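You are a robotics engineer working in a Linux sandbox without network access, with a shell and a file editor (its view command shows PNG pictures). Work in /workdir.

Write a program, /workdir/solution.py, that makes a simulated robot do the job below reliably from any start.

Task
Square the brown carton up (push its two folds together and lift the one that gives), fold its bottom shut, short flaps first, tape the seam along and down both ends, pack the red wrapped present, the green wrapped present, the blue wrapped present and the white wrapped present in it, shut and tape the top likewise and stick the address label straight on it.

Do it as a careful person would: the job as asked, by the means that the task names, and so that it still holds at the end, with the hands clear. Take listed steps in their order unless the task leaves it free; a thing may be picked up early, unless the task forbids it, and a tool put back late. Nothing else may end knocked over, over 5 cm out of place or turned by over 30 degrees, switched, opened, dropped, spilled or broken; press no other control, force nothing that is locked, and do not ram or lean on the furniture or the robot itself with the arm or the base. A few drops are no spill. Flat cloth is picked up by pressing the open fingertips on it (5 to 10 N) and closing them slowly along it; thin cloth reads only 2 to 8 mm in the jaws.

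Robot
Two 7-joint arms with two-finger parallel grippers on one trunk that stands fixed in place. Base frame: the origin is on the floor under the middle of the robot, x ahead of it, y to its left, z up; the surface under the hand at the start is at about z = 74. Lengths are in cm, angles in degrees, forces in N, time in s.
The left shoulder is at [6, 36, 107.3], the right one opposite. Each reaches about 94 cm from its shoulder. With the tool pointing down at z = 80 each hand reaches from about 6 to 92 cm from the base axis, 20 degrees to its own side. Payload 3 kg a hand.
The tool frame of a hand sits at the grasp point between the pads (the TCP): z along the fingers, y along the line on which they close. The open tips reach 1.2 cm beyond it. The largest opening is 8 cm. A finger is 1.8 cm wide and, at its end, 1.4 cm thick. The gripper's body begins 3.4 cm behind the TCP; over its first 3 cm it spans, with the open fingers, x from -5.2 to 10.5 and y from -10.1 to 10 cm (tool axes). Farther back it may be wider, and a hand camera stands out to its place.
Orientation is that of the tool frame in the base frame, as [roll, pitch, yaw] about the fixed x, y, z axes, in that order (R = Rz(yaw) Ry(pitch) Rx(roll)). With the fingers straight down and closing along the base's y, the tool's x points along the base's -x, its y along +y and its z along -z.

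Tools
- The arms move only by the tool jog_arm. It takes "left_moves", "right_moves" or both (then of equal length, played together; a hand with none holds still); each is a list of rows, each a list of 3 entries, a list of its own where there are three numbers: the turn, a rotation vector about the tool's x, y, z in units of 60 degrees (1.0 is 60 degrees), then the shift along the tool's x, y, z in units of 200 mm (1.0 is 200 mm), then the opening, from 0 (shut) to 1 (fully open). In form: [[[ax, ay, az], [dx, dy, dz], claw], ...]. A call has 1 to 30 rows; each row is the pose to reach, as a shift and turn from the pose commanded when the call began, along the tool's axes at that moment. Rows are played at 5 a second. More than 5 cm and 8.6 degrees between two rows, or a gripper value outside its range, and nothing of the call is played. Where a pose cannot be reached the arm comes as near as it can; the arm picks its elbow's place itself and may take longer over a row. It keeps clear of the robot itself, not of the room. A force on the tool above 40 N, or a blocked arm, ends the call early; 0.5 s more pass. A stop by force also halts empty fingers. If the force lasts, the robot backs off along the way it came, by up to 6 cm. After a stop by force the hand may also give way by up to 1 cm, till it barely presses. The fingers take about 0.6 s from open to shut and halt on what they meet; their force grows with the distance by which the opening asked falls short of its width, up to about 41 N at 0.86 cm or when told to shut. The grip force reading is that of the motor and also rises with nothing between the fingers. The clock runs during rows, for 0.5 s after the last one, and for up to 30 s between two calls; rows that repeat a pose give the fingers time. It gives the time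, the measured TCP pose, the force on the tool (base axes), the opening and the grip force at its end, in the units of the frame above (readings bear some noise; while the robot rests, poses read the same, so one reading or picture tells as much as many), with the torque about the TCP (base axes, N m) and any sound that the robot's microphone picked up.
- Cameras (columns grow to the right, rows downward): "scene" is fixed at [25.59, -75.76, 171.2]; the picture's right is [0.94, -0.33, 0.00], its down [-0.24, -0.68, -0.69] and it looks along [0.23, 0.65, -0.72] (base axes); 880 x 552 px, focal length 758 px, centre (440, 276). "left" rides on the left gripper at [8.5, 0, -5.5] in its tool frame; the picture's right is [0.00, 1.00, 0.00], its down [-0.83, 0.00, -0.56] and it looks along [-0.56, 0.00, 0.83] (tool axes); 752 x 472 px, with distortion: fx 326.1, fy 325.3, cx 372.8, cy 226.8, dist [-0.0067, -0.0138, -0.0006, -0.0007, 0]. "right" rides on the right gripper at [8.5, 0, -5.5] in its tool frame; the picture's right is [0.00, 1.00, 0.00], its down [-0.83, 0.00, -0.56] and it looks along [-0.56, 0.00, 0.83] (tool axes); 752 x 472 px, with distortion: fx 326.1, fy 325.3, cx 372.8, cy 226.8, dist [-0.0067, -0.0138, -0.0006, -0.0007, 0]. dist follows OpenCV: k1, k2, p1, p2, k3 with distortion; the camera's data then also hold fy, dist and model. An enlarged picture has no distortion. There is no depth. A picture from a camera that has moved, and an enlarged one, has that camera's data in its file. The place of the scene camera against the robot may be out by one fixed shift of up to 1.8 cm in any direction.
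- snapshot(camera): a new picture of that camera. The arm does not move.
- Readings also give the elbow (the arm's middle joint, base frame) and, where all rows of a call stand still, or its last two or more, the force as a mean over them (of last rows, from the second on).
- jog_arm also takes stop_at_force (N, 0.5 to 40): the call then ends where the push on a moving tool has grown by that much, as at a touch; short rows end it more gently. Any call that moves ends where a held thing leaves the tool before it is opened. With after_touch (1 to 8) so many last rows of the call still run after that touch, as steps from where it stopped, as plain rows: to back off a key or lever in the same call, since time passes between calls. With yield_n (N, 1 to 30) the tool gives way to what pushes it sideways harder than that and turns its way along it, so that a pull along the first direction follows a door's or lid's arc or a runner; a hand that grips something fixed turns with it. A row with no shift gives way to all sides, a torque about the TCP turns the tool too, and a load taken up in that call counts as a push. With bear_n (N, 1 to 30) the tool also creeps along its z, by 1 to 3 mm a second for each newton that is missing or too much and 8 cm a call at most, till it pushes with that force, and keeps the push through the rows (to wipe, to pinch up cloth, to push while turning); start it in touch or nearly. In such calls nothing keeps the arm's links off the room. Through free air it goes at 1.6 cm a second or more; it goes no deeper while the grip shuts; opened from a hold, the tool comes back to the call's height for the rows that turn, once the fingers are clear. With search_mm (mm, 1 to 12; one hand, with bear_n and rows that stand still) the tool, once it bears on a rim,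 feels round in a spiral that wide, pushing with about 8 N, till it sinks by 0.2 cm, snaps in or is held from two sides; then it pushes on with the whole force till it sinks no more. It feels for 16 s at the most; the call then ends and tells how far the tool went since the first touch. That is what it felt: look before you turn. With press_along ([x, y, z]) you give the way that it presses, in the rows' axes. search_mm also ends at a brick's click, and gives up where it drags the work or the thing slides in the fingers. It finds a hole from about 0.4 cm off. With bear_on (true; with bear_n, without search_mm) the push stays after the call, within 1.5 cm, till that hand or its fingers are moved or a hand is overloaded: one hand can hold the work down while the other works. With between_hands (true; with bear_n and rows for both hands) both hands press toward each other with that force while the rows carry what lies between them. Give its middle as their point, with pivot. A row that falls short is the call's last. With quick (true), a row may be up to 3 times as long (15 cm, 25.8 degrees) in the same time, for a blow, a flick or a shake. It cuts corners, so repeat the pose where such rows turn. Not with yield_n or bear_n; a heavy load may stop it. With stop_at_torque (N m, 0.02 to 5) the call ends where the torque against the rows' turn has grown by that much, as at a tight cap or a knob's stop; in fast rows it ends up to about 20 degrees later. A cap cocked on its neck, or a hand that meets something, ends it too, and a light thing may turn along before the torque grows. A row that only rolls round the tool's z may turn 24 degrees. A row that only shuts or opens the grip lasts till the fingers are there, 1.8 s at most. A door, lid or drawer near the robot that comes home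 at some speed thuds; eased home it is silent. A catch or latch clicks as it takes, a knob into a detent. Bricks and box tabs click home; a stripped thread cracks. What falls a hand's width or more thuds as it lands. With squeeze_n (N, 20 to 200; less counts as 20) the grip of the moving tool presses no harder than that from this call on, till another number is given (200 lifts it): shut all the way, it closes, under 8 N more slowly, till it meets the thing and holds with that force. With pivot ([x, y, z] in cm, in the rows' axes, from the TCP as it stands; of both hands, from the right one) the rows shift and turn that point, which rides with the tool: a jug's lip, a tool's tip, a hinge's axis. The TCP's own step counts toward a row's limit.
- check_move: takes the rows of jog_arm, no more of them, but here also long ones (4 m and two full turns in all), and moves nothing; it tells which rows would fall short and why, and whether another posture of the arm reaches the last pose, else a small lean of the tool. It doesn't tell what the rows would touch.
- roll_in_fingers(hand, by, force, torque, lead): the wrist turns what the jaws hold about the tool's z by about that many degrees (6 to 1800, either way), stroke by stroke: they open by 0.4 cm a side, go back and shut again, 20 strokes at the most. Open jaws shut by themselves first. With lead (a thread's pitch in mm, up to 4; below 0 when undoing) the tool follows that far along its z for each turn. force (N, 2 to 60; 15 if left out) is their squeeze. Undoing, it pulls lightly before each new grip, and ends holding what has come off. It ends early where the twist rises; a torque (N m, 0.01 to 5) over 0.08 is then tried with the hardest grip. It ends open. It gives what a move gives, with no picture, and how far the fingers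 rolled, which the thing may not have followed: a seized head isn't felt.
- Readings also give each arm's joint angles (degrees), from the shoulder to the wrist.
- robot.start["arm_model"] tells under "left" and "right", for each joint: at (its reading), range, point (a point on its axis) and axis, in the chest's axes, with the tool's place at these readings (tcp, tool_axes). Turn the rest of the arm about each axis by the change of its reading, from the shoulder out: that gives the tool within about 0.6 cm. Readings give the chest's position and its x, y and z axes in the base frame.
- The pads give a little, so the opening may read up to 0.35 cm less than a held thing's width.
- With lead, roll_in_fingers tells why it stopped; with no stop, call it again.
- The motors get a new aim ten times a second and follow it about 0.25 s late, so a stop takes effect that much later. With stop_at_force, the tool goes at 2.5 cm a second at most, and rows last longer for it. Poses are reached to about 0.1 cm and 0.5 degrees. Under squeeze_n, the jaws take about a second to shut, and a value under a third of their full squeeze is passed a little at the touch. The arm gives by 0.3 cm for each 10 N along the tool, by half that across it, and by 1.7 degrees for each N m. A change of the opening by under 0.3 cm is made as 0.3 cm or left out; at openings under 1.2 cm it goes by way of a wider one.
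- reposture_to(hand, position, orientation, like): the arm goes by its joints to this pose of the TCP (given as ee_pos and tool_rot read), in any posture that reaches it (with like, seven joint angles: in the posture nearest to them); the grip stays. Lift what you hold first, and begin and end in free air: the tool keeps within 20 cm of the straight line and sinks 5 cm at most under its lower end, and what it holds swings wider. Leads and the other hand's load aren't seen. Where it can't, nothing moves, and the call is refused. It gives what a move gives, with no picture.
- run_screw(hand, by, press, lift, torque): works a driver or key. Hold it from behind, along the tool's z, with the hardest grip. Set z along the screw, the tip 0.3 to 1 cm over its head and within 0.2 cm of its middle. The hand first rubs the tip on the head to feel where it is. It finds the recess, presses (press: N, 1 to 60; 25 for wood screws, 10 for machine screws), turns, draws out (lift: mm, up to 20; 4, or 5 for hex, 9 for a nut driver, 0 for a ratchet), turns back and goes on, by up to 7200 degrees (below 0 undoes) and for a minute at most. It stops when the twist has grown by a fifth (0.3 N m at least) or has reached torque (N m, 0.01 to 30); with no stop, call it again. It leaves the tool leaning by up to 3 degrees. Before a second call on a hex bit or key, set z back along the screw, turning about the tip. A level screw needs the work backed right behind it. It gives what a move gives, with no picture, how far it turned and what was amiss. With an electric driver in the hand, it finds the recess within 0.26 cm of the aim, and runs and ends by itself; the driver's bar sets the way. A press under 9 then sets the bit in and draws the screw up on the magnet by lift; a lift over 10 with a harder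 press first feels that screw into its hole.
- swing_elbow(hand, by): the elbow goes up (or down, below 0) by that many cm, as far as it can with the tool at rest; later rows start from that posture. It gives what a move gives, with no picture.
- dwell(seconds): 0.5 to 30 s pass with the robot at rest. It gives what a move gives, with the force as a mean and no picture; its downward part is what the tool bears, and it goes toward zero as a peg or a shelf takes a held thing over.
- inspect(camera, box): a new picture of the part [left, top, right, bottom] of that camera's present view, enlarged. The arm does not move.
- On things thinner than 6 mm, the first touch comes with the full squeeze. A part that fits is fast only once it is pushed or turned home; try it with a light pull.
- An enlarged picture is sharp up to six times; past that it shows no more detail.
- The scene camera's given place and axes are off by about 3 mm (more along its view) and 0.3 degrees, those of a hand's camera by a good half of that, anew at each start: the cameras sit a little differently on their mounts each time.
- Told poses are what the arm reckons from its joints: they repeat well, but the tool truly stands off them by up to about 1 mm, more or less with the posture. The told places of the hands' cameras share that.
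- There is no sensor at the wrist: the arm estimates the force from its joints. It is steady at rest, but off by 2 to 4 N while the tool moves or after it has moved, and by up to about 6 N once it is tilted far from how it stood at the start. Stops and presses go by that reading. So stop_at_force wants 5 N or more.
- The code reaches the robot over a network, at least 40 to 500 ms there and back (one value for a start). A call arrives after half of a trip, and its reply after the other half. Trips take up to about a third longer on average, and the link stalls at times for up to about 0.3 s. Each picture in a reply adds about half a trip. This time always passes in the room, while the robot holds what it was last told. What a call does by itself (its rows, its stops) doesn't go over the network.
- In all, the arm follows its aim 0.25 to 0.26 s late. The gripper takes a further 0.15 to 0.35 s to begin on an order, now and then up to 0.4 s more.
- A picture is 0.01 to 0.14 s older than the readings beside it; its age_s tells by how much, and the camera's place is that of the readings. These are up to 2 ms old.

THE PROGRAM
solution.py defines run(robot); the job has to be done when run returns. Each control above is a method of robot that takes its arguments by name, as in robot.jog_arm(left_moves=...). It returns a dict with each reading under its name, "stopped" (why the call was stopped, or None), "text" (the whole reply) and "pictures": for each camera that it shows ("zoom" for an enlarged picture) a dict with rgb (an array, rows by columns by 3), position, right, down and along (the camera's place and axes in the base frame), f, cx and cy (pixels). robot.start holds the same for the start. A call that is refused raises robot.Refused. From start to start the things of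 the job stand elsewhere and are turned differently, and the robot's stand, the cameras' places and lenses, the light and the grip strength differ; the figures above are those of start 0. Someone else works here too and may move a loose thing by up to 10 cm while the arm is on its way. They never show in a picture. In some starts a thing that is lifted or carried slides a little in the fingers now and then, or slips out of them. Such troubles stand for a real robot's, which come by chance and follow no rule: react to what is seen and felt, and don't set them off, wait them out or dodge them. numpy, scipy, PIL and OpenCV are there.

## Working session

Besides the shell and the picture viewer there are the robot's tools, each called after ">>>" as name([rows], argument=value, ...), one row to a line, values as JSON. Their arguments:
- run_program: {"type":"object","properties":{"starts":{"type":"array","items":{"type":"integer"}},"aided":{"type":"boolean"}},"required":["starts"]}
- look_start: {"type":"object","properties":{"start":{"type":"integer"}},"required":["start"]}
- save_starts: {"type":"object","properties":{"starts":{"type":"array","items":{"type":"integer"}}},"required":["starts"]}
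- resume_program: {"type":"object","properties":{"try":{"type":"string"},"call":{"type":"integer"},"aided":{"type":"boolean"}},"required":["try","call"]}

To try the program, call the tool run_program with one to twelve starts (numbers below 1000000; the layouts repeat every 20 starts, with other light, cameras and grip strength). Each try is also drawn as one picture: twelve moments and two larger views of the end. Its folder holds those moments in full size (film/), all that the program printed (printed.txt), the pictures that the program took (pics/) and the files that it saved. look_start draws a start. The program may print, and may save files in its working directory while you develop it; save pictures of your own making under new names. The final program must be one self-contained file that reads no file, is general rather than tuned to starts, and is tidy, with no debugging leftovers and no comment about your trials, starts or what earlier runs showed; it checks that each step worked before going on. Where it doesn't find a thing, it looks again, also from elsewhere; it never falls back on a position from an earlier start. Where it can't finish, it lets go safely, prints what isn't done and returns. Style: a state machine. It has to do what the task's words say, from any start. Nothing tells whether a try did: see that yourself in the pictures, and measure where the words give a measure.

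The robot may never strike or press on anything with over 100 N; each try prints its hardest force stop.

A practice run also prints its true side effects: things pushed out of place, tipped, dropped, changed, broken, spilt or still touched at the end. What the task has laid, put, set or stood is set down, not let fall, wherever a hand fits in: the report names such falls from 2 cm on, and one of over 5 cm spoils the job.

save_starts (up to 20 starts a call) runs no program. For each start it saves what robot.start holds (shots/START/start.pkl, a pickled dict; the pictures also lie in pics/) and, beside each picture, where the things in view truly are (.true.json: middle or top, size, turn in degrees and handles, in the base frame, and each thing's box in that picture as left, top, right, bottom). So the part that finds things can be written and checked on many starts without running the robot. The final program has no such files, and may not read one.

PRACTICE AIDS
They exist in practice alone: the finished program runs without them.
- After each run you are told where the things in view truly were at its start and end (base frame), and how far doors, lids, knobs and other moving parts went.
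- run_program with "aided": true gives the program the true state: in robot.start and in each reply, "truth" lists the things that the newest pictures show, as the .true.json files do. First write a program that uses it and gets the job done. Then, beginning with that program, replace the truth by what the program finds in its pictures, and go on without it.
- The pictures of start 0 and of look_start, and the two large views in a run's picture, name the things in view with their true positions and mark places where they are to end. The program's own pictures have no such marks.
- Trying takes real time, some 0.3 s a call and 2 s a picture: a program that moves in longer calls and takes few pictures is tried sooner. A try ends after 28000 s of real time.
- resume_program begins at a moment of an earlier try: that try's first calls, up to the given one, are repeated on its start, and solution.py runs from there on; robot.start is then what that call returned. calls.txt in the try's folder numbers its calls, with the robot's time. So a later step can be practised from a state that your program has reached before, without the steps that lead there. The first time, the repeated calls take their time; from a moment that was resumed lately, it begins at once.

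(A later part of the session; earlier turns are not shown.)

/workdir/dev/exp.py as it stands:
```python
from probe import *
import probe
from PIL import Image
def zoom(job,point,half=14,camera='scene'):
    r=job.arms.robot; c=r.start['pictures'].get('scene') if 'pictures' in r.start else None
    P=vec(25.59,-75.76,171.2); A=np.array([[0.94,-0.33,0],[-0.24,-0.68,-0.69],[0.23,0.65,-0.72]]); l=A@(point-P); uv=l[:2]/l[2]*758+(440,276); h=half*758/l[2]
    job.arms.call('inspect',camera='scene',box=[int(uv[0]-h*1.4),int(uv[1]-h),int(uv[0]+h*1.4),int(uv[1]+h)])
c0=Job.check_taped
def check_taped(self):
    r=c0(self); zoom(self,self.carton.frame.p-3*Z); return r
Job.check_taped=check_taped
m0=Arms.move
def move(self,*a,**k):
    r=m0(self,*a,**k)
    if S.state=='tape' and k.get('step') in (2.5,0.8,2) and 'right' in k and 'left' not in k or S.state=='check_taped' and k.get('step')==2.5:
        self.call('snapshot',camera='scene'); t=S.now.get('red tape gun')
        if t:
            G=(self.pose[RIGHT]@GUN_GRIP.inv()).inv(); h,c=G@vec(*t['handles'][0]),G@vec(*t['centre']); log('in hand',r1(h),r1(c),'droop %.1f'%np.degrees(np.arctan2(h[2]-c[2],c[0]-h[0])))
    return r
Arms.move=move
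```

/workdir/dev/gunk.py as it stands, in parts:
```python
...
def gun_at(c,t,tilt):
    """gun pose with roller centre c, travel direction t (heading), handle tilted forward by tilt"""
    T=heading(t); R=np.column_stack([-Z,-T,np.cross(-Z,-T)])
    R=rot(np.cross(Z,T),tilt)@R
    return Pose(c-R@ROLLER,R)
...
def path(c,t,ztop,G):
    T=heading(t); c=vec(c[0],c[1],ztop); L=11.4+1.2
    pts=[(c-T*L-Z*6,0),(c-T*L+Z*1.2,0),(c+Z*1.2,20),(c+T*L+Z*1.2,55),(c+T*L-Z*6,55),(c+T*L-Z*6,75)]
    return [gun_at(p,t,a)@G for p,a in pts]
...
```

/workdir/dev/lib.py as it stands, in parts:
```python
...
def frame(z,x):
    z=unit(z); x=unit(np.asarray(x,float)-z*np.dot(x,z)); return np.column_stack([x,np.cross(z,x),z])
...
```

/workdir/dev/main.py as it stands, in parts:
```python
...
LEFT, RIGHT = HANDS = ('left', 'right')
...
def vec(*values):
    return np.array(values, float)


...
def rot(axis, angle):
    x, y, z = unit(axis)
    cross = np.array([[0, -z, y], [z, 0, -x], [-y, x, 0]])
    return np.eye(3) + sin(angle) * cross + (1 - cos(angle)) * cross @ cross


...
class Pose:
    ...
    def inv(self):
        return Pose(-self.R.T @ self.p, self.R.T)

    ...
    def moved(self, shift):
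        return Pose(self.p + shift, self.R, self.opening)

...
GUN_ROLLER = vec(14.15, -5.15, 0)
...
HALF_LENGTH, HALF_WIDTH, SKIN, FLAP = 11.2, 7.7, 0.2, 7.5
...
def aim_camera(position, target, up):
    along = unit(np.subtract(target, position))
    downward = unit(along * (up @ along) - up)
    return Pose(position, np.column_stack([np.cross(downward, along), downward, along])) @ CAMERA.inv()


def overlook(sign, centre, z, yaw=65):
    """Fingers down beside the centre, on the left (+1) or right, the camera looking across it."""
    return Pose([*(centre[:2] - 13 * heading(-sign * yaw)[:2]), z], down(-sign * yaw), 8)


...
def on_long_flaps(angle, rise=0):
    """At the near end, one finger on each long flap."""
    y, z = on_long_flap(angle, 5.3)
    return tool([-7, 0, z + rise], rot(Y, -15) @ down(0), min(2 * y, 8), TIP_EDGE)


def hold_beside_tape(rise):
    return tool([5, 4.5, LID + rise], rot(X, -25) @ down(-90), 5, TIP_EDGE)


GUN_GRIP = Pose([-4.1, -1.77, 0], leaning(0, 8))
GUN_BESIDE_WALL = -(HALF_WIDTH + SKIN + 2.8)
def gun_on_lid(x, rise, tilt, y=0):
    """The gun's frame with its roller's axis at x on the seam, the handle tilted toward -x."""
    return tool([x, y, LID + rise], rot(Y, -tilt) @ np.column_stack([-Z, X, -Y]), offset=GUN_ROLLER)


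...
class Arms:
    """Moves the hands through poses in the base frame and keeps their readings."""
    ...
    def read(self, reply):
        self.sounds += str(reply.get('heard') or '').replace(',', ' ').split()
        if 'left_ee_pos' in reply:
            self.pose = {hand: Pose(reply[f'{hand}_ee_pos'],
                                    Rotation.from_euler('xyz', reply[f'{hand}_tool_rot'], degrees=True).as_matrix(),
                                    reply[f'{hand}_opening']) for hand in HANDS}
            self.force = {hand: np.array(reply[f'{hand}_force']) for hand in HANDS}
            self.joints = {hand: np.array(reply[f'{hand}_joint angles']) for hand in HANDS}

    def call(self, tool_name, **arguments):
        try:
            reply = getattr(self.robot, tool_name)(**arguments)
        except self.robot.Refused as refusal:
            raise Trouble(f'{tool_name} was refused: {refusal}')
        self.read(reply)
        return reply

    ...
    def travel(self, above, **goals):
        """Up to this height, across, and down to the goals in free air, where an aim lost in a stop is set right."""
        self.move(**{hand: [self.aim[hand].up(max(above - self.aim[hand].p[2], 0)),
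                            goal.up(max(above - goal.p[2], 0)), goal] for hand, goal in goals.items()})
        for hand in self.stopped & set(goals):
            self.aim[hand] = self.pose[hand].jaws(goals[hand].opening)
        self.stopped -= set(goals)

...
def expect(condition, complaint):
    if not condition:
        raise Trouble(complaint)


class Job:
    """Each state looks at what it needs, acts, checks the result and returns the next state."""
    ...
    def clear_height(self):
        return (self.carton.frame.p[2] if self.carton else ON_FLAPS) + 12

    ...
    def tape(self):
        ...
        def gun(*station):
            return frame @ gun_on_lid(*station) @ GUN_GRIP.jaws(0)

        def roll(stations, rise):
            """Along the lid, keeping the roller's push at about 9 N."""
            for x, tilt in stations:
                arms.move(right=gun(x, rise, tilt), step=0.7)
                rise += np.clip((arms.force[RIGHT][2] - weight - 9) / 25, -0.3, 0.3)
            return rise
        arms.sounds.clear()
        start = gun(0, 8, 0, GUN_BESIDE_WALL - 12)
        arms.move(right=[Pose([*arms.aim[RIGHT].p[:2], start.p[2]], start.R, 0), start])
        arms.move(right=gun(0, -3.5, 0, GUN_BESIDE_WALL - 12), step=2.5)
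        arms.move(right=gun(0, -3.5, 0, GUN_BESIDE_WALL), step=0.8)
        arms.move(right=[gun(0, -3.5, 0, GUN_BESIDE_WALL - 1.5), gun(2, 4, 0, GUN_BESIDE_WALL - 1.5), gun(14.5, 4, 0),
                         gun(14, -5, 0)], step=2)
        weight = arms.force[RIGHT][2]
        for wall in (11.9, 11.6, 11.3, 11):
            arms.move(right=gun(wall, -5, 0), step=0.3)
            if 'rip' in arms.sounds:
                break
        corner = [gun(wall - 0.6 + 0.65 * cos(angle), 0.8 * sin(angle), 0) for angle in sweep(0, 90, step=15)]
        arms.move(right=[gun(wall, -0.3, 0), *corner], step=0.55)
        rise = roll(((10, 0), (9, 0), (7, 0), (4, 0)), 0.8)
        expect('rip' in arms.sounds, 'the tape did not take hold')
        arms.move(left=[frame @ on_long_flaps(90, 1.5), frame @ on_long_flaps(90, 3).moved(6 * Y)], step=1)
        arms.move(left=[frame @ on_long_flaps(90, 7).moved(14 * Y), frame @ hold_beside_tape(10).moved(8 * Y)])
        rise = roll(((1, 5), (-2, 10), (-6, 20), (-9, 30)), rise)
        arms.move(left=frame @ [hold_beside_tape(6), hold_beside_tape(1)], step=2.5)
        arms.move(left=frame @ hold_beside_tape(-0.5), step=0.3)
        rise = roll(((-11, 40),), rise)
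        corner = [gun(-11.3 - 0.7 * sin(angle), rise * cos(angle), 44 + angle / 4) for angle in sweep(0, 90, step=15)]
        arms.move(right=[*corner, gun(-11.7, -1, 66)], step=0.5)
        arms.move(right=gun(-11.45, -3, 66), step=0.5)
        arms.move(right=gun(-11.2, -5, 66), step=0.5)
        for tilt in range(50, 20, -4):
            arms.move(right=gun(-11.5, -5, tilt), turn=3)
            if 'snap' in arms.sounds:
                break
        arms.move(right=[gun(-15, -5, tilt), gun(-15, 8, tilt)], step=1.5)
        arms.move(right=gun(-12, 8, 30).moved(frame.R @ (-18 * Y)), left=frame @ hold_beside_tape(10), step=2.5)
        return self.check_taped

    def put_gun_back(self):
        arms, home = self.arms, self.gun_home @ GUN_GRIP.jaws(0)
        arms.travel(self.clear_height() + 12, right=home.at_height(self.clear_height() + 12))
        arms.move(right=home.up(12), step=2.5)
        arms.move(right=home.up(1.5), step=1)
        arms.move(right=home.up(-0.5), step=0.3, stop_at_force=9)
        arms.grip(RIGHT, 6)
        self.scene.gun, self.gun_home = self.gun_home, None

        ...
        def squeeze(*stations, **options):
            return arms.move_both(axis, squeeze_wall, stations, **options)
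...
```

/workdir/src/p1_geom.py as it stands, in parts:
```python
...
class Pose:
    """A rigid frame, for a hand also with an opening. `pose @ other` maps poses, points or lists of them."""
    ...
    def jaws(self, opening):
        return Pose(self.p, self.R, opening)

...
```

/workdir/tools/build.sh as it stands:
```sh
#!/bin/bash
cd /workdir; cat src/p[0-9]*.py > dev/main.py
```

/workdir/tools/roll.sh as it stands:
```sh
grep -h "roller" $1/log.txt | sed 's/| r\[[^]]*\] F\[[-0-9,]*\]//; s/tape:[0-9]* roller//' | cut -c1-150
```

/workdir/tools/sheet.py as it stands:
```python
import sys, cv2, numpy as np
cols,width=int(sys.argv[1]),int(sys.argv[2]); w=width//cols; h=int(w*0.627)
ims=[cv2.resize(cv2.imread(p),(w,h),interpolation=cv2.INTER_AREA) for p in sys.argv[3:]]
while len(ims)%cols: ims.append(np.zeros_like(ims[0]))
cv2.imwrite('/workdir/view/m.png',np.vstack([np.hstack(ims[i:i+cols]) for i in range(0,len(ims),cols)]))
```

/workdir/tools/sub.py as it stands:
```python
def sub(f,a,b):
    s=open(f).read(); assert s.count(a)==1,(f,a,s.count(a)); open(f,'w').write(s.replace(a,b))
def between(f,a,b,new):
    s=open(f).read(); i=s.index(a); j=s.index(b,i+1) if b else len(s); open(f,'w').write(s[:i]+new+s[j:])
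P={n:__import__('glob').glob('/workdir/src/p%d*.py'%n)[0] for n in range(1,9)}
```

>>> resume_program(try="runs/048_start3", call=78, aided=true)

```text
start 3: the program ran to its end; ended at 263 s after 51 calls; force stops 0; side effects: none; picture: runs/055_start3/film.png
truly, at the start (base frame, cm): brown carton middle [68.6, 6.0, 74.2], turned -87.0 degrees; wrapped present middle [55.0, 27.5, 76.5], turned 93.0 degrees; brown carton inside top [64.2, 5.8, 81.8], turned -87.0 degrees; wrapped present middle [55.1, 37.5, 76.7], turned 86.0 degrees; wrapped present middle [63.4, 27.4, 76.2], turned 88.0 degrees; wrapped present middle [63.5, 37.4, 76.4], turned 95.0 degrees; address label middle [83.7, 26.4, 81.5], turned -79.0 degrees; present board middle [59.3, 32.4, 74.4], turned 90.0 degrees; brown carton back bottom flap middle [60.4, -9.4, 75.1], turned to 0.0 degrees (shut 90.0, open 0.0); brown carton right bottom flap middle [61.0, -12.9, 74.4], turned to -0.0 degrees (shut 90.0, open 0.0); brown carton back wall middle [69.3, -9.0, 75.1], turned to 178.0 degrees (shut 90.0, open 0.0); brown carton right wall middle [69.5, -12.5, 74.4], turned to 2.0 degrees (shut 90.0, open 0.0); brown carton front bottom flap middle [59.7, 5.6, 74.2], turned to 0.0 degrees (shut 90.0, open 0.0); brown carton left bottom flap middle [60.0, 9.1, 74.8], turned to 0.0 degrees (shut 90.0, open 0.0); brown carton left wall middle [68.5, 9.5, 74.8], turned to 2.0 degrees (shut 90.0, open 0.0); brown carton back top flap middle [78.2, -8.5, 75.1], turned to 0.0 degrees (shut 90.0, open 0.0)
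truly, at the end (base frame, cm): brown carton middle [26.2, -36.8, 15.5], turned 84.0 degrees; wrapped present middle [55.0, 27.5, 76.5], turned 93.0 degrees; wrapped present middle [55.1, 37.5, 76.7], turned 86.0 degrees; wrapped present middle [63.4, 27.4, 76.2], turned 88.0 degrees; wrapped present middle [63.5, 37.4, 76.4], turned 95.0 degrees; address label middle [83.7, 26.4, 81.5], turned -79.0 degrees
truly, parts that move: brown carton back bottom flap turns from 90 (shut) to 0 (open) degrees: 0 at the start, 0 to 89.9 on the way, 89.9 at the end; brown carton right bottom flap turns from 90 (shut) to 0 (open) degrees: -0 at the start, -0 to 89.7 on the way, 89.7 at the end; brown carton back wall turns from 90 (shut) to 0 (open) degrees: 178 at the start, 92.6 to 178 on the way, 92.6 at the end; brown carton right wall turns from 90 (shut) to 0 (open) degrees: 2 at the start, 2 to 87.4 on the way, 87.4 at the end; brown carton front bottom flap turns from 90 (shut) to 0 (open) degrees: 0 at the start, 0 to 90 on the way, 90 at the end; brown carton left bottom flap turns from 90 (shut) to 0 (open) degrees: 0 at the start, 0 to 89.7 on the way, 89.7 at the end; brown carton left wall turns from 90 (shut) to 0 (open) degrees: 2 at the start, 2 to 87.4 on the way, 87.4 at the end; brown carton back top flap turns from 90 (shut) to 0 (open) degrees: 0 at the start, 0 to 0.6 on the way, 0.4 at the end
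check_taped: the carton is not seen as expected
```

```bash
cd /workdir; grep -h "roller\|in hand\|gun_back\|take_gun" runs/055_start3/log.txt | sed 's/| r\[[^]]*\] F\[[-0-9,]*\]//; s/tape:[0-9]* roller//' | cut -c1-140; cat runs/055_start3/brief.txt; ls runs/055_start3/pics | tail -1
```

```text
== >take_gun #78 t162 
#79 t167  take_gun:1248  o7.96 g0 q[14,17,-11,118,5,45,5]
#80 snapshot right take_gun:1249
#81 t169  take_gun:1256  o5.98 g0 q[11,33,-9,110,9,45,2]
#82 t171  take_gun:1257  o5.98 g0 q[10,39,-8,109,10,41,2]
#83 t172  take_gun:1258  o5.98 g0 q[10,39,-8,108,10,41,2]
#84 t174  take_gun:1259  o2.2 g23 q[10,39,-8,109,10,41,2]
#85 t176  take_gun:1261  o2.2 g23 q[11,27,-9,110,7,52,4]
#86 t178  take_gun:1262  o2.2 g23 q[11,12,-10,90,3,86,6]
#87 t183  [0.08,-22.74,8.01]FK[2,1,-6]M[0.31,0.33,0.12]  o2.2 g23 q[-7,14,-2,112,91,102,55]
#88 t184  [-0.04,-22.71,-3.48]FK[0,1,-5]M[-0.04,0.43,0.13]  o2.2 g23 q[-4,24,-4,113,90,103,43]
in hand [-8.7,-1.7,2.1] [-0.4,-0.1,-2.2] droop 27.3
#90 t188  [-0.05,-10.83,-3.5]FK[1,-1,-6]M[0.0,0.24,0.13]  o2.2 g23 q[3,24,2,114,98,93,43]
in hand [-9.1,-1.8,-0.2] [0.2,-0.0,-0.2] droop -0.1
#92 t193  [14.04,-0.06,-4.97]FK[1,1,-4]M[0.05,0.24,0.0]  o2.2 g23 q[10,50,5,73,101,82,55]
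in hand [-9.1,-1.8,-0.3] [0.2,0.0,-0.1] droop -0.7
#94 t195  [12.49,-0.14,-5.06]FK[6,0,-7]M[0.28,-0.46,0.32]  o2.23 g23 q[10,46,5,79,101,82,51]
#95 t196  [12.18,-0.12,-5.01]FK[7,1,-5]M[0.26,-0.48,0.27]  o2.23 g23 q[10,46,6,80,101,82,51]
#96 t197  [11.97,-0.12,-5.07]FK[7,1,-4]M[0.18,-0.54,0.26]  o2.27 g24 q[10,45,6,81,101,82,50]
#97 t198  [11.66,-0.1,-5.0]FK[8,1,-5]M[0.33,-0.37,0.3]  o2.3 g23 q[10,45,6,82,101,82,50]
#98 t201  [11.0,-0.05,0.83]FK[5,1,-5]M[0.3,-0.54,0.16]  o2.3 g23 q[10,39,6,84,101,81,54] heard:rip, rip, rip
#99 t202  [10.63,-0.06,0.85]FK[4,1,-3]M[0.29,-0.5,0.0]  o2.38 g23 q[11,38,4,85,102,82,53]
#100 t203  [9.73,-0.05,0.68]FK[6,-1,0]M[0.06,-0.77,0.1]  o2.48 g23 q[11,36,5,88,102,82,52]
#101 t204  [7.74,-0.11,0.25]FK[6,0,-3]M[0.23,-0.84,-0.06]  o2.74 g23 q[11,33,5,93,103,82,50] heard:rip
#102 t206  [4.97,-0.22,-0.07]FK[8,3,-4]M[0.08,-1.03,0.06]  o3.13 g23 q[10,29,6,100,103,82,46]
#105 t214  [0.98,-0.02,-0.32]FK[-1,1,-8]M[0.43,0.3,0.0]  o2.2 g23 q[10,22,7,111,104,83,40]
#106 t216  [-1.98,-0.02,-0.66]FK[2,0,-6]M[0.43,0.32,0.24]  o2.2 g23 q[10,16,8,120,105,83,32]
#107 t219  [-6.0,0.05,-0.97]FK[1,2,-9]M[0.67,0.39,0.11]  o2.2 g23 q[11,8,9,132,107,85,18]
#108 t221  [-9.04,0.01,-1.26]FK[1,1,-6]M[0.26,0.42,0.06]  o2.2 g23 q[12,2,10,142,108,85,5]
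#111 t227  [-11.0,-0.01,-1.57]FK[1,0,-5]M[0.11,0.48,0.2]  o2.2 g22 q[13,-3,12,149,109,85,-8]
#112 t232  [-11.61,-0.01,-0.97]FK[1,0,-4]M[0.19,0.59,-0.08]  o2.2 g23 q[15,-4,14,158,111,84,-42]
#113 t234  [-11.41,-0.02,-3.01]FK[1,2,-6]M[0.29,0.56,0.1]  o2.2 g23 q[15,1,14,157,110,85,-45]
#114 t236  [-11.14,-0.05,-5.0]FK[1,-1,-6]M[0.12,0.34,0.16]  o2.2 g23 q[15,5,14,156,110,85,-48]
#115 t238  [-11.41,0.06,-4.88]FK[0,0,-6]M[0.22,0.51,-0.12]  o2.2 g23 q[14,2,13,153,110,86,-27]
#116 t241  [-14.97,0.04,7.96]FK[-1,2,-7]M[0.26,0.54,-0.2]  o2.2 g24 q[17,-25,13,158,113,82,-6]
#117 t243  tape:1309 | l[65.0,4.8,103.4] F[1,1,-1] o4.82 g0 q[6,19,20,104,22,50,-78] roller[-11.87,-18.11,7.97]FK[1,-1,-6]M[0.11,0.43,-0.14]
#118 t247  put_gun_back:1314 check_taped:1322  o2.2 g23 q[6,12,-4,90,2,86,7]
#119 t250  put_gun_back:1315 check_taped:1322  o2.2 g23 q[6,26,-4,110,3,52,6]
#120 snapshot scene put_gun_back:1315 check_taped:1322
in hand [-7.3,-1.7,2.1] [0.1,-0.0,-3.7] droop 38.2
#121 t253  put_gun_back:1316 check_taped:1322  o2.2 g22 q[5,37,-3,109,4,41,5]
#122 t254  put_gun_back:1317 check_taped:1322  o2.2 g23 q[5,38,-3,109,4,41,5] stopped in row 5 (right hand): the force on the tool changed b
#123 t256  put_gun_back:1318 check_taped:1322  o6.01 g0 q[5,38,-3,109,4,40,5]
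>take_gun #78 t162 
>tape #86 t178 
#103 ['tape:1294'] heard:snap, thud, thud
>check_taped #117 t243 
 #126 carton [94.8,-0.8,-0.0] z91 sh4 L[87,90] S[90,90] m0.12 | err [51.6,21.2,35.6] -84.0 th87 [90,90,90,90]
#127 gap 1.4 
 #129 carton [60.0,0.6,0.7] z91 sh2 L[90,90] S[90,90] m0.00 | err [17.2,22.3,35.6] -83.3 th87 [90,90,90,90]
TROUBLE #129 check_taped the carton is not seen as expected
>look_again #129 t262 
END #129 t262 real187 elbow33/59 margin(16, 'rJ4#116') done2
160_right.png
```

```bash
cd /workdir; cat > /tmp/ed.py <<'EOF'
from sub import *
between(P[8],"        for wall in (11.9","        arms.move(left=[frame @ on_long_flaps(90, 1.5)",'''        arms.move(right=[gun(12, -5.5, 0), gun(11.6, 0, 0), gun(11.6, 1.35, 0), gun(9.8, 1.35, 0)], step=0.45)
        expect('rip' in arms.sounds, 'the tape did not take hold')
        rise = roll(((9.8, 0), (9, 0), (7, 0), (4, 0)), 0.85)
        expect(arms.pose[RIGHT].opening < 2.5, 'the roller is caught')
''')
sub(P[8],"gun(14, -5, 0)], step=2)","gun(14, -5.5, 0), gun(13.2, -5.5, 0)], step=2)")
sub(P[8],"                rise += np.clip((arms.force[RIGHT][2] - weight - 9) / 25, -0.3, 0.3)","                rise = np.clip(rise + (arms.force[RIGHT][2] - weight - 9) / 30, 0.3, 1.2)")
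sub(P[8],"        for tilt in range(50, 20, -4):","        for tilt in range(46, 20, -4):")
EOF
cd tools; python3 -c "import sys; sys.path.insert(0,'.'); exec(open('/tmp/ed.py').read())"; bash build.sh; cd ..
python3 - <<'EOF'
s=open('/workdir/dev/exp.py').read()
s=s[:s.index('m0=Arms.move')].replace("r=c0(self); zoom(self,self.carton.frame.p-3*Z); return r","""r=c0(self); zoom(self,self.carton.frame.p-3*Z); F=self.carton.frame
    self.arms.travel(self.clear_height(),left=overlook(1,F.p+20*Y,112),right=aim_camera(F@vec(19,-6,12),F@vec(11,0,-4),Z).jaws(8)); self.arms.call('snapshot',camera='right'); return r""")
open('/workdir/dev/exp.py','w').write(s)
EOF
```

```text
(no output)
```

>>> resume_program(try="runs/048_start3", call=78, aided=true)

```text
start 3: the program ran to its end; ended at 264 s after 45 calls; force stops 0; side effects: none; picture: runs/056_start3/film.png
truly, at the start (base frame, cm): brown carton middle [68.6, 6.0, 74.2], turned -87.0 degrees; wrapped present middle [55.0, 27.5, 76.5], turned 93.0 degrees; brown carton inside top [64.2, 5.8, 81.8], turned -87.0 degrees; wrapped present middle [55.1, 37.5, 76.7], turned 86.0 degrees; wrapped present middle [63.4, 27.4, 76.2], turned 88.0 degrees; wrapped present middle [63.5, 37.4, 76.4], turned 95.0 degrees; address label middle [83.7, 26.4, 81.5], turned -79.0 degrees; present board middle [59.3, 32.4, 74.4], turned 90.0 degrees; brown carton back bottom flap middle [60.4, -9.4, 75.1], turned to 0.0 degrees (shut 90.0, open 0.0); brown carton right bottom flap middle [61.0, -12.9, 74.4], turned to -0.0 degrees (shut 90.0, open 0.0); brown carton back wall middle [69.3, -9.0, 75.1], turned to 178.0 degrees (shut 90.0, open 0.0); brown carton right wall middle [69.5, -12.5, 74.4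], turned to 2.0 degrees (shut 90.0, open 0.0); brown carton front bottom flap middle [59.7, 5.6, 74.2], turned to 0.0 degrees (shut 90.0, open 0.0); brown carton left bottom flap middle [60.0, 9.1, 74.8], turned to 0.0 degrees (shut 90.0, open 0.0); brown carton left wall middle [68.5, 9.5, 74.8], turned to 2.0 degrees (shut 90.0, open 0.0); brown carton back top flap middle [78.2, -8.5, 75.1], turned to 0.0 degrees (shut 90.0, open 0.0)
truly, at the end (base frame, cm): brown carton middle [60.8, 8.2, 86.6], turned -176.0 degrees; wrapped present middle [55.0, 27.5, 76.5], turned 93.0 degrees; brown carton inside top [61.4, 0.6, 91.1], turned -176.0 degrees; wrapped present middle [55.1, 37.5, 76.7], turned 86.0 degrees; wrapped present middle [63.4, 27.4, 76.2], turned 88.0 degrees; wrapped present middle [63.5, 37.4, 76.4], turned 95.0 degrees; address label middle [83.7, 26.4, 81.5], turned -79.0 degrees; brown carton back bottom flap middle [61.0, -3.3, 91.7], turned to 90.3 degrees (shut 90.0, open 0.0); brown carton left bottom flap middle [68.4, 1.3, 91.3], turned to 90.0 degrees (shut 90.0, open 0.0); brown carton front bottom flap middle [61.1, 4.4, 91.7], turned to 90.3 degrees (shut 90.0, open 0.0); brown carton right bottom flap middle [53.7, -0.1, 91.3], turned to 90.0 degrees (shut 90.0, open 0.0); brown carton back wall middle [61.3, -7.1, 86.6], turned to 92.6 degrees (shut 90.0, open 0.0); brown carton left wall middle [72.2, 1.4, 86.6], turned to 87.4 degrees (shut 90.0, open 0.0); brown carton right wall middle [49.9, -0.3, 86.6], turned to 87.4 degrees (shut 90.0, open 0.0); brown carton back top flap middle [61.3, -7.1, 77.8], turned to 0.8 degrees (shut 90.0, open 0.0); brown carton right top flap middle [49.9, -0.2, 78.2], turned to 0.6 degrees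 (shut 90.0, open 0.0)
truly, parts that move: brown carton back bottom flap turns from 90 (shut) to 0 (open) degrees: 0 at the start, 0 to 90.3 on the way, 90.3 at the end; brown carton right bottom flap turns from 90 (shut) to 0 (open) degrees: -0 at the start, -0 to 90 on the way, 90 at the end; brown carton back wall turns from 90 (shut) to 0 (open) degrees: 178 at the start, 92.6 to 178 on the way, 92.6 at the end; brown carton right wall turns from 90 (shut) to 0 (open) degrees: 2 at the start, 2 to 87.4 on the way, 87.4 at the end; brown carton front bottom flap turns from 90 (shut) to 0 (open) degrees: 0 at the start, 0 to 90.3 on the way, 90.3 at the end; brown carton left bottom flap turns from 90 (shut) to 0 (open) degrees: 0 at the start, 0 to 90 on the way, 90 at the end; brown carton left wall turns from 90 (shut) to 0 (open) degrees: 2 at the start, 2 to 87.4 on the way, 87.4 at the end; brown carton back top flap turns from 90 (shut) to 0 (open) degrees: 0 at the start, 0 to 0.8 on the way, 0.8 at the end
check_taped: right hand out of reach, approached as far as the arm can
```

```bash
cd /workdir; bash tools/roll.sh runs/056_start3 | tail -n +3 | cut -c1-135; cat runs/056_start3/brief.txt; python3 tools/sheet.py 2 1400 $(ls runs/056_start3/pics/*.png | tail -2)
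```

```text
#89 t188  [0.02,-10.83,-3.5]FK[2,-1,-5]M[0.0,0.27,0.4]  o2.2 g22 q[3,24,2,114,98,92,42]
#90 t193  [13.25,0.05,-5.57]FK[1,0,-5]M[0.26,0.16,0.06]  o2.2 g23 q[10,49,5,75,101,82,54]
#91 t198  [9.79,0.09,1.49]FK[1,2,2]M[0.44,0.38,0.03]  o2.2 g23 q[11,37,5,86,102,82,55] heard:rip
#92 t199  [9.79,0.08,1.48]FK[1,1,11]M[0.36,0.57,0.03]  o2.2 g23 q[11,37,5,86,102,82,55]
#93 t200  [9.08,0.18,1.46]FK[2,1,7]M[0.53,0.39,0.09]  o2.2 g23 q[11,36,5,88,102,82,54] heard:rip
#94 t201  [7.09,0.1,1.47]FK[3,0,6]M[0.32,0.34,0.19]  o2.2 g23 q[10,32,6,93,103,82,52] heard:rip
#95 t203  [4.08,0.13,1.49]FK[1,-1,6]M[0.25,0.4,0.03]  o2.2 g23 q[10,28,6,101,104,82,49] heard:rip
#98 t211  [1.05,0.01,1.5]FK[2,0,5]M[0.25,0.31,0.18]  o2.2 g22 q[10,21,7,110,104,82,42] heard:rip
#99 t213  [-1.7,0.04,1.48]FK[2,0,4]M[0.21,0.17,0.13]  o2.2 g24 q[10,14,8,119,106,83,33] heard:rip
#100 t216  [-5.7,-0.0,1.45]FK[2,0,3]M[0.3,-0.13,0.14]  o2.2 g23 q[11,5,9,132,107,84,20] heard:rip, rip
#101 t218  [-8.73,-0.08,1.38]FK[2,1,3]M[0.09,-0.18,0.14]  o2.2 g23 q[12,-2,11,142,108,84,7] heard:rip
#104 t224  [-10.8,-0.03,1.29]FK[2,0,0]M[0.12,-0.07,0.32]  o2.2 g23 q[13,-7,12,149,109,85,-5] heard:rip
#105 t229  [-12.02,0.22,-0.37]FK[-15,1,7]M[0.28,-0.18,-0.05]  o2.27 g22 q[15,-5,15,158,111,85,-43]
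#106 t231  [-11.45,-0.05,-3.06]FK[0,1,-6]M[0.08,0.61,0.12]  o2.23 g23 q[14,1,14,157,110,85,-45]
#107 t232  [-11.38,-0.01,-5.16]FK[-1,0,-4]M[0.17,0.78,0.02]  o2.23 g23 q[14,5,14,156,110,85,-48]
#108 t235  [-11.46,0.03,-4.92]FK[0,2,-5]M[0.11,0.37,-0.04]  o2.27 g23 q[13,2,13,152,109,86,-21]
#109 t236  [-11.39,-0.0,-4.96]FK[1,0,-6]M[0.26,0.32,-0.01]  o2.27 g23 q[12,2,13,150,109,86,-16]
#110 t237  [-11.53,0.06,-5.02]FK[-1,0,-5]M[0.18,0.45,-0.1]  o2.27 g23 q[12,3,12,149,109,86,-11]
#111 t238  [-11.49,-0.06,-5.01]FK[0,0,-5]M[0.07,0.37,-0.07]  o2.27 g23 q[12,3,12,147,109,86,-6] heard:snap
#112 t241  [-15.0,-0.05,8.01]FK[0,1,-7]M[0.37,0.59,0.08]  o2.27 g23 q[14,-21,13,152,112,82,13]
#113 t243  tape:1305 | l[65.0,4.9,103.4] F[1,1,0] o5.08 g0 q[6,19,20,104,22,49,-78] roller[-11.91,-18.06,8.0]FK[0,-1,-6]M[0.1,0.37,-0.1
>take_gun #78 t162 
>tape #86 t178 
>check_taped #113 t243 
 #121 carton [61.0,0.9,4.0] z91 sh3 L[91,91] S[90,90] m0.83 | err [-0.0,0.3,0.0] -0.0 th87 [90,90,90,90]
#123 ['check_taped:11'] right hand out of reach, approached as far as the arm can:row 8 (row 8: the arm is stretched; short by 1.6 cm and 6.0 degrees)
TROUBLE #123 check_taped right hand out of reach, approached as far as the arm can
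>look_again #123 t263 
END #123 t263 real247 elbow34/59 margin(16, 'rJ4#105') done3
```

View /workdir/view/m.png

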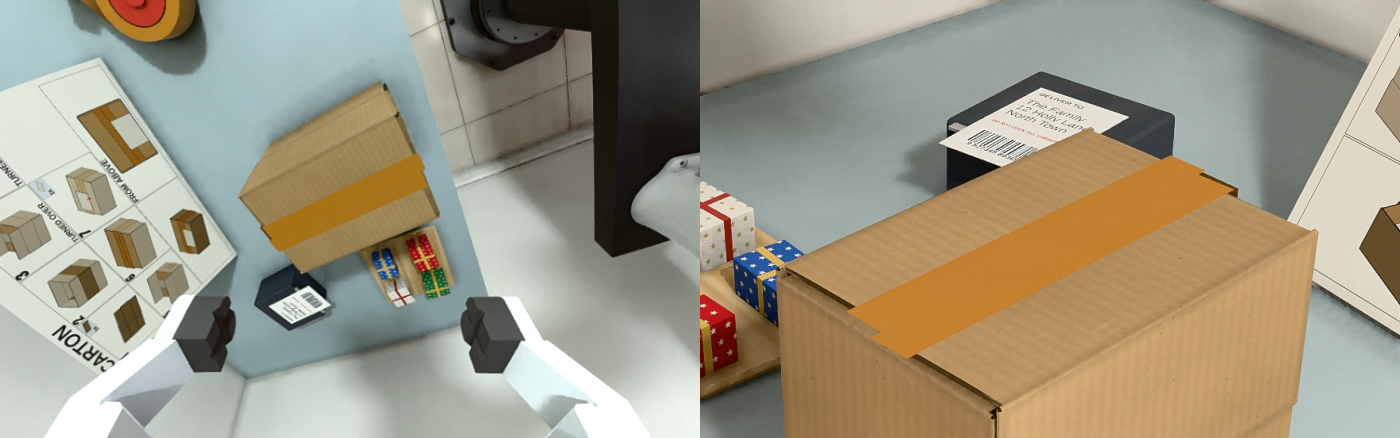

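```bash
cd /workdir; cp dev/exp.py dev/exp_look.py; cat > dev/exp.py <<'EOF'
from probe import *
import probe
def tape(self):
    arms, frame = self.arms, self.carton.frame
    def gun(*s): return frame @ gun_on_lid(*s) @ GUN_GRIP.jaws(0)
    start = gun(0, 8, 0, GUN_BESIDE_WALL - 12)
    arms.move(right=[Pose([*arms.aim[RIGHT].p[:2], start.p[2]], start.R, 0), start])
    arms.move(right=gun(0, -3.5, 0, GUN_BESIDE_WALL - 12), step=2.5)
    arms.move(right=gun(0, -3.5, 0, GUN_BESIDE_WALL), step=0.8)
    arms.move(right=[gun(0, -3.5, 0, GUN_BESIDE_WALL - 1.5), gun(2, 4, 0, GUN_BESIDE_WALL - 1.5), gun(14.5, 4, 0), gun(14, -8, 0), gun(13.2, -8, 0)], step=2)
    arms.move(right=[arms.aim[RIGHT]]*4)
    for k in range(12):
        arms.move(right=[gun(12.8-0.12*k,-8+0.6*k,0)]*5,step=0.45)
    arms.move(right=gun(15,-1,0),step=1); arms.move(right=gun(15,8,0),step=2)
    arms.move(left=frame@on_long_flaps(90,12),step=1); self.put_gun_back(); F=frame
    try: arms.travel(self.clear_height(),left=overlook(1,F.p+20*Y,112),right=aim_camera(F@vec(17,-12,10),F@vec(11,0,-4),Z).jaws(8))
    except Trouble: pass
    arms.call('snapshot',camera='right')
    raise Stop
Job.tape=tape
EOF
```

```text
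(no output)
```

>>> resume_program(try="runs/048_start3", call=78, aided=true)

```text
start 3: the program ran to its end; ended at 241 s after 35 calls; force stops 0; side effects: none; picture: runs/057_start3/film.png
truly, at the start (base frame, cm): brown carton middle [68.6, 6.0, 74.2], turned -87.0 degrees; wrapped present middle [55.0, 27.5, 76.5], turned 93.0 degrees; brown carton inside top [64.2, 5.8, 81.8], turned -87.0 degrees; wrapped present middle [55.1, 37.5, 76.7], turned 86.0 degrees; wrapped present middle [63.4, 27.4, 76.2], turned 88.0 degrees; wrapped present middle [63.5, 37.4, 76.4], turned 95.0 degrees; address label middle [83.7, 26.4, 81.5], turned -79.0 degrees; present board middle [59.3, 32.4, 74.4], turned 90.0 degrees; brown carton back bottom flap middle [60.4, -9.4, 75.1], turned to 0.0 degrees (shut 90.0, open 0.0); brown carton right bottom flap middle [61.0, -12.9, 74.4], turned to -0.0 degrees (shut 90.0, open 0.0); brown carton back wall middle [69.3, -9.0, 75.1], turned to 178.0 degrees (shut 90.0, open 0.0); brown carton right wall middle [69.5, -12.5, 74.4], turned to 2.0 degrees (shut 90.0, open 0.0); brown carton front bottom flap middle [59.7, 5.6, 74.2], turned to 0.0 degrees (shut 90.0, open 0.0); brown carton left bottom flap middle [60.0, 9.1, 74.8], turned to 0.0 degrees (shut 90.0, open 0.0); brown carton left wall middle [68.5, 9.5, 74.8], turned to 2.0 degrees (shut 90.0, open 0.0); brown carton back top flap middle [78.2, -8.5, 75.1], turned to 0.0 degrees (shut 90.0, open 0.0)
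truly, at the end (base frame, cm): brown carton middle [60.5, 8.3, 86.6], turned -179.0 degrees; wrapped present middle [55.0, 27.5, 76.5], turned 93.0 degrees; brown carton inside top [60.6, 0.6, 91.1], turned -179.0 degrees; wrapped present middle [55.1, 37.5, 76.7], turned 86.0 degrees; wrapped present middle [63.4, 27.4, 76.2], turned 88.0 degrees; wrapped present middle [63.5, 37.4, 76.4], turned 95.0 degrees; address label middle [83.7, 26.4, 81.5], turned -79.0 degrees; brown carton left wall middle [71.5, 0.7, 86.6], turned to 87.5 degrees (shut 90.0, open 0.0); brown carton left bottom flap middle [67.6, 0.9, 91.4], turned to 88.7 degrees (shut 90.0, open 0.0); brown carton back bottom flap middle [60.0, -4.0, 94.0], turned to 52.5 degrees (shut 90.0, open 0.0); brown carton back wall middle [60.1, -7.1, 86.6], turned to 92.5 degrees (shut 90.0, open 0.0); brown carton left top flap middle [71.5, 0.7, 78.2], turned to -0.1 degrees (shut 90.0, open 0.0); brown carton front bottom flap middle [60.5, 5.3, 94.0], turned to 52.6 degrees (shut 90.0, open 0.0); brown carton back top flap middle [60.1, -7.0, 77.8], turned to 0.5 degrees (shut 90.0, open 0.0); brown carton right bottom flap middle [52.9, 0.4, 91.4], turned to 88.7 degrees (shut 90.0, open 0.0); carton leaflet middle [99.8, -9.5, 87.3], turned -97.0 degrees
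truly, parts that move: brown carton back bottom flap turns from 90 (shut) to 0 (open) degrees: 0 at the start, 0 to 89.9 on the way, 52.5 at the end; brown carton right bottom flap turns from 90 (shut) to 0 (open) degrees: -0 at the start, -0 to 89.7 on the way, 88.7 at the end; brown carton back wall turns from 90 (shut) to 0 (open) degrees: 178 at the start, 92.5 to 178 on the way, 92.5 at the end; brown carton right wall turns from 90 (shut) to 0 (open) degrees: 2 at the start, 2 to 87.5 on the way, 87.5 at the end; brown carton front bottom flap turns from 90 (shut) to 0 (open) degrees: 0 at the start, 0 to 90 on the way, 52.6 at the end; brown carton left bottom flap turns from 90 (shut) to 0 (open) degrees: 0 at the start, 0 to 89.7 on the way, 88.7 at the end; brown carton left wall turns from 90 (shut) to 0 (open) degrees: 2 at the start, 2 to 87.5 on the way, 87.5 at the end; brown carton back top flap turns from 90 (shut) to 0 (open) degrees: 0 at the start, 0 to 0.6 on the way, 0.5 at the end
```

```bash
cd /workdir; bash tools/roll.sh runs/057_start3 | tail -n +4 | sed 's/q\[[-0-9,]*\]//' | cut -c1-135 | head -18; python3 tools/sheet.py 1 750 $(ls runs/057_start3/pics/*.png | tail -1)
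```

```text
#90 t193  [13.21,0.03,-8.02]FK[1,1,-3]M[0.04,0.3,0.0]  o2.2 g23 
#91 t194  [13.21,0.03,-8.02]FK[1,1,-3]M[0.04,0.31,0.0]  o2.2 g23 
#92 t196  [12.85,0.06,-8.01]FK[1,1,-4]M[0.07,0.18,0.11]  o2.2 g23 
#93 t198  [12.8,-0.01,-7.42]FK[1,0,-6]M[0.21,0.03,-0.08]  o2.2 g24 
#94 t200  [12.82,-0.02,-6.8]FK[3,0,-4]M[-0.06,-0.26,-0.19]  o2.2 g23 
#95 t202  [12.77,-0.04,-6.19]FK[4,1,-4]M[-0.01,-0.29,0.06]  o2.2 g23 
#96 t203  [12.67,-0.01,-5.59]FK[4,0,-5]M[0.08,-0.24,0.02]  o2.2 g23 
#97 t205  [12.55,-0.06,-5.05]FK[3,0,-5]M[0.15,-0.38,-0.08]  o2.23 g23 
#98 t207  [12.44,-0.07,-4.46]FK[4,1,-5]M[0.2,-0.6,-0.19]  o2.23 g23 
#99 t209  [12.33,-0.08,-3.88]FK[3,2,-6]M[0.39,-0.5,-0.12]  o2.23 g24 
#100 t211  [12.21,-0.09,-3.25]FK[3,2,-6]M[0.15,-0.48,0.03]  o2.23 g23  heard:rip
#101 t213  [12.11,-0.07,-2.67]FK[5,2,-5]M[0.04,-0.45,0.18]  o2.23 g23 
#102 t214  [11.97,-0.13,-2.09]FK[5,1,-5]M[0.17,-0.53,0.18]  o2.27 g23 
#103 t216  [11.89,-0.07,-1.39]FK[5,1,-6]M[0.2,-0.42,0.05]  o2.27 g23  heard:rip
#104 t218  [14.86,-0.1,-1.01]FK[1,0,-4]M[0.14,0.33,-0.05]  o2.2 g23 
#105 t219  [15.01,0.02,7.93]FK[-1,3,-5]M[0.19,0.15,-0.11]  o2.2 g23  heard:snap
#107 t226  put_gun_back:1310 [22.85,-39.4,23.21]FK[1,0,-5]M[-0.17,0.14,0.07]  o2.2 g23 
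#108 t229  put_gun_back:1311 [22.86,-39.45,-3.05]FK[0,1,-5]M[-0.23,0.13,-0.11]  o2.2 g23 
```

View /workdir/view/m.png

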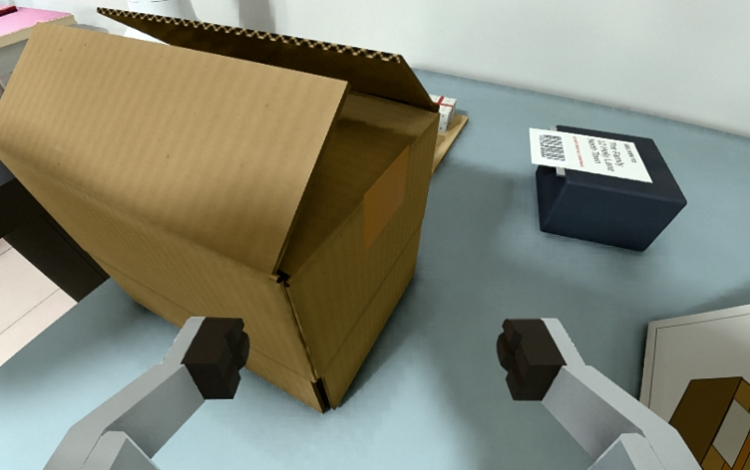

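```bash
cd /workdir; cat > /tmp/ed.py <<'EOF'
from sub import *
sub(P[7],"            self.joints = {","            self.squeeze = {hand: reply[f'{hand}_grasp_force'] for hand in HANDS}\n            self.joints = {")
between(P[8],"    def tape(self):","    def put_gun_back(self):",'''    def gun_at(self, x, rise, tilt, y=0, twist=0):
        """The right hand's pose for a station of the gun, twisted against the handle by so many degrees."""
        grip = Pose(GUN_GRIP.p, rot(Z, twist) @ GUN_GRIP.R, 0)
        return self.carton.frame @ gun_on_lid(x, rise, tilt, y) @ grip

    def roll_on_wall(self, end, tilt, first, last):
        """The jaws give under the gun's leverage, so a twist of the hand sets the roller's push."""
        arms, x = self.arms, end * (HALF_LENGTH + SKIN + 1)
        twist = np.interp(arms.squeeze[RIGHT], (20, 34), (11, 3)) + 2 * (end < 0)
        arms.sounds.clear()
        for extra in (0, 4):
            arms.move(right=[self.gun_at(x, first, tilt, twist=-end * (twist + extra)),
                             self.gun_at(x, last, tilt, twist=-end * (twist + extra + 2))], step=0.45, turn=2)
            if arms.sounds.count('rip') >= 3:
                break
        arms.move(right=self.gun_at(x, last, tilt), turn=3)
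        expect('rip' in arms.sounds, 'the tape did not stick to the wall')

    def roll_on_lid(self, stations, rise, weight):
        """Keep the roller's push at about 9 N; the rise that does so."""
        for x, tilt in stations:
            self.arms.move(right=self.gun_at(x, rise, tilt), step=0.7)
            rise = np.clip(rise + (self.arms.force[RIGHT][2] - weight - 9) / 30, 0.2, 1.6)
        return rise

    def tape(self):
        """Up the far wall, along the seam and down the near wall; tilting the gun back then cuts the tape."""
        arms, frame, gun = self.arms, self.carton.frame, self.gun_at
        start = gun(0, 8, 0, GUN_BESIDE_WALL - 12)
        arms.move(right=[Pose([*arms.aim[RIGHT].p[:2], start.p[2]], start.R, 0), start])
        arms.move(right=gun(0, -3.5, 0, GUN_BESIDE_WALL - 12), step=2.5)
        arms.move(right=gun(0, -3.5, 0, GUN_BESIDE_WALL), step=0.8)
        arms.move(right=[gun(0, -3.5, 0, GUN_BESIDE_WALL - 1.5), gun(2, 4, 0, GUN_BESIDE_WALL - 1.5), gun(14.5, 4, 0),
                         gun(14, -6, 0), gun(13.2, -6, 0)], step=2)
        weight = arms.force[RIGHT][2]
        self.roll_on_wall(1, 0, -6, -0.8)
        arms.move(right=[gun(12.6, 0.6, 0), gun(11.8, 1.9, 0), gun(10, 1.9, 0)], step=0.6)
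        rise = self.roll_on_lid(((10, 0), (10, 0), (8, 0), (4, 0)), 1, weight)
        expect(arms.pose[RIGHT].opening < 2.5, 'the roller is caught')
        arms.move(left=[frame @ on_long_flaps(90, 1.5), frame @ on_long_flaps(90, 3).moved(6 * Y)], step=1)
        arms.move(left=[frame @ on_long_flaps(90, 7).moved(14 * Y), frame @ hold_beside_tape(10).moved(8 * Y)])
        rise = self.roll_on_lid(((1, 5), (-2, 10), (-6, 20), (-9, 28)), rise, weight)
        arms.move(left=frame @ [hold_beside_tape(6), hold_beside_tape(1)], step=2.5)
        arms.move(left=frame @ hold_beside_tape(-0.7), step=0.3)
        arms.move(right=[gun(-10.6, rise, 32), gun(-11.5, 2, 40), gun(-13.2, 1.2, 55), gun(-13.2, -0.8, 66)], step=0.7)
        self.roll_on_wall(-1, 66, -0.8, -5.8)
        for tilt in range(46, 20, -4):
            arms.move(right=gun(-12, -5.8, tilt), turn=3)
            if 'snap' in arms.sounds:
                break
        arms.move(right=[gun(-15, -5, tilt), gun(-15, 8, tilt)], step=1.5)
        arms.move(right=gun(-12, 8, 30, -18), left=frame @ hold_beside_tape(10), step=2.5)
        return self.check_taped

''')
EOF
cd tools; python3 -c "import sys; sys.path.insert(0,'.'); exec(open('/tmp/ed.py').read())"; bash build.sh; cd ..
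cp dev/exp_look.py dev/exp.py; python3 - <<'EOF'
s=open('/workdir/dev/exp.py').read()
s=s.replace("    self.arms.travel(self.clear_height(),left=overlook(1,F.p+20*Y,112),right=aim_camera(F@vec(19,-6,12),F@vec(11,0,-4),Z).jaws(8)); ","    try: self.arms.travel(self.clear_height(),left=overlook(1,F.p+20*Y,112),right=aim_camera(F@vec(17,-12,10),F@vec(11,0,-4),Z).jaws(8))\n    except Trouble: pass\n    ")
open('/workdir/dev/exp.py','w').write(s)
import sys; sys.path.insert(0,'/workdir/dev')
from main import *
g=gun_on_lid(12.4,-5,0); G=Pose(GUN_GRIP.p,rot(Z,-10)@GUN_GRIP.R); print((g@G@GUN_GRIP.inv()@GUN_ROLLER).round(2))
g=gun_on_lid(-12.4,-5,66); G=Pose(GUN_GRIP.p,rot(Z,10)@GUN_GRIP.R); print((g@G@GUN_GRIP.inv()@GUN_ROLLER).round(2))
EOF
```

```text
[ 9.28 -0.   -3.54]
[-10.81  -0.    -1.58]
```

>>> resume_program(try="runs/048_start3", call=78, aided=true)

```text
start 3: the program ran to its end; ended at 283 s after 52 calls; force stops 0; side effects: none; picture: runs/058_start3/film.png
truly, at the start (base frame, cm): brown carton middle [68.6, 6.0, 74.2], turned -87.0 degrees; wrapped present middle [55.0, 27.5, 76.5], turned 93.0 degrees; brown carton inside top [64.2, 5.8, 81.8], turned -87.0 degrees; wrapped present middle [55.1, 37.5, 76.7], turned 86.0 degrees; wrapped present middle [63.4, 27.4, 76.2], turned 88.0 degrees; wrapped present middle [63.5, 37.4, 76.4], turned 95.0 degrees; address label middle [83.7, 26.4, 81.5], turned -79.0 degrees; present board middle [59.3, 32.4, 74.4], turned 90.0 degrees; brown carton back bottom flap middle [60.4, -9.4, 75.1], turned to 0.0 degrees (shut 90.0, open 0.0); brown carton right bottom flap middle [61.0, -12.9, 74.4], turned to -0.0 degrees (shut 90.0, open 0.0); brown carton back wall middle [69.3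, -9.0, 75.1], turned to 178.0 degrees (shut 90.0, open 0.0); brown carton right wall middle [69.5, -12.5, 74.4], turned to 2.0 degrees (shut 90.0, open 0.0); brown carton front bottom flap middle [59.7, 5.6, 74.2], turned to 0.0 degrees (shut 90.0, open 0.0); brown carton left bottom flap middle [60.0, 9.1, 74.8], turned to 0.0 degrees (shut 90.0, open 0.0); brown carton left wall middle [68.5, 9.5, 74.8], turned to 2.0 degrees (shut 90.0, open 0.0); brown carton back top flap middle [78.2, -8.5, 75.1], turned to 0.0 degrees (shut 90.0, open 0.0)
truly, at the end (base frame, cm): brown carton middle [60.4, 8.2, 86.6], turned -176.0 degrees; wrapped present middle [55.0, 27.5, 76.5], turned 93.0 degrees; brown carton inside top [61.0, 0.5, 91.1], turned -176.0 degrees; wrapped present middle [55.1, 37.5, 76.7], turned 86.0 degrees; wrapped present middle [63.4, 27.4, 76.2], turned 88.0 degrees; wrapped present middle [63.5, 37.4, 76.4], turned 95.0 degrees; address label middle [83.7, 26.4, 81.5], turned -79.0 degrees; brown carton back bottom flap middle [60.6, -3.4, 91.7], turned to 90.2 degrees (shut 90.0, open 0.0); brown carton left bottom flap middle [68.0, 1.2, 91.3], turned to 90.0 degrees (shut 90.0, open 0.0); brown carton front bottom flap middle [60.7, 4.4, 91.7], turned to 90.3 degrees (shut 90.0, open 0.0); brown carton right bottom flap middle [53.3, -0.1, 91.3], turned to 90.0 degrees (shut 90.0, open 0.0); brown carton back wall middle [60.9, -7.2, 86.6], turned to 92.5 degrees (shut 90.0, open 0.0); brown carton left wall middle [71.8, 1.3, 86.6], turned to 87.5 degrees (shut 90.0, open 0.0); brown carton right wall middle [49.5, -0.3, 86.6], turned to 87.5 degrees (shut 90.0, open 0.0); brown carton back top flap middle [60.9, -7.1, 77.8], turned to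 1.0 degrees (shut 90.0, open 0.0); brown carton right top flap middle [49.5, -0.3, 78.2], turned to 0.6 degrees (shut 90.0, open 0.0)
truly, parts that move: brown carton back bottom flap turns from 90 (shut) to 0 (open) degrees: 0 at the start, 0 to 90.2 on the way, 90.2 at the end; brown carton right bottom flap turns from 90 (shut) to 0 (open) degrees: -0 at the start, -0 to 90 on the way, 90 at the end; brown carton back wall turns from 90 (shut) to 0 (open) degrees: 178 at the start, 92.5 to 178 on the way, 92.5 at the end; brown carton right wall turns from 90 (shut) to 0 (open) degrees: 2 at the start, 2 to 87.5 on the way, 87.5 at the end; brown carton front bottom flap turns from 90 (shut) to 0 (open) degrees: 0 at the start, 0 to 90.3 on the way, 90.3 at the end; brown carton left bottom flap turns from 90 (shut) to 0 (open) degrees: 0 at the start, 0 to 90 on the way, 90 at the end; brown carton left wall turns from 90 (shut) to 0 (open) degrees: 2 at the start, 2 to 87.5 on the way, 87.5 at the end; brown carton back top flap turns from 90 (shut) to 0 (open) degrees: 0 at the start, 0 to 1 on the way, 1 at the end
```

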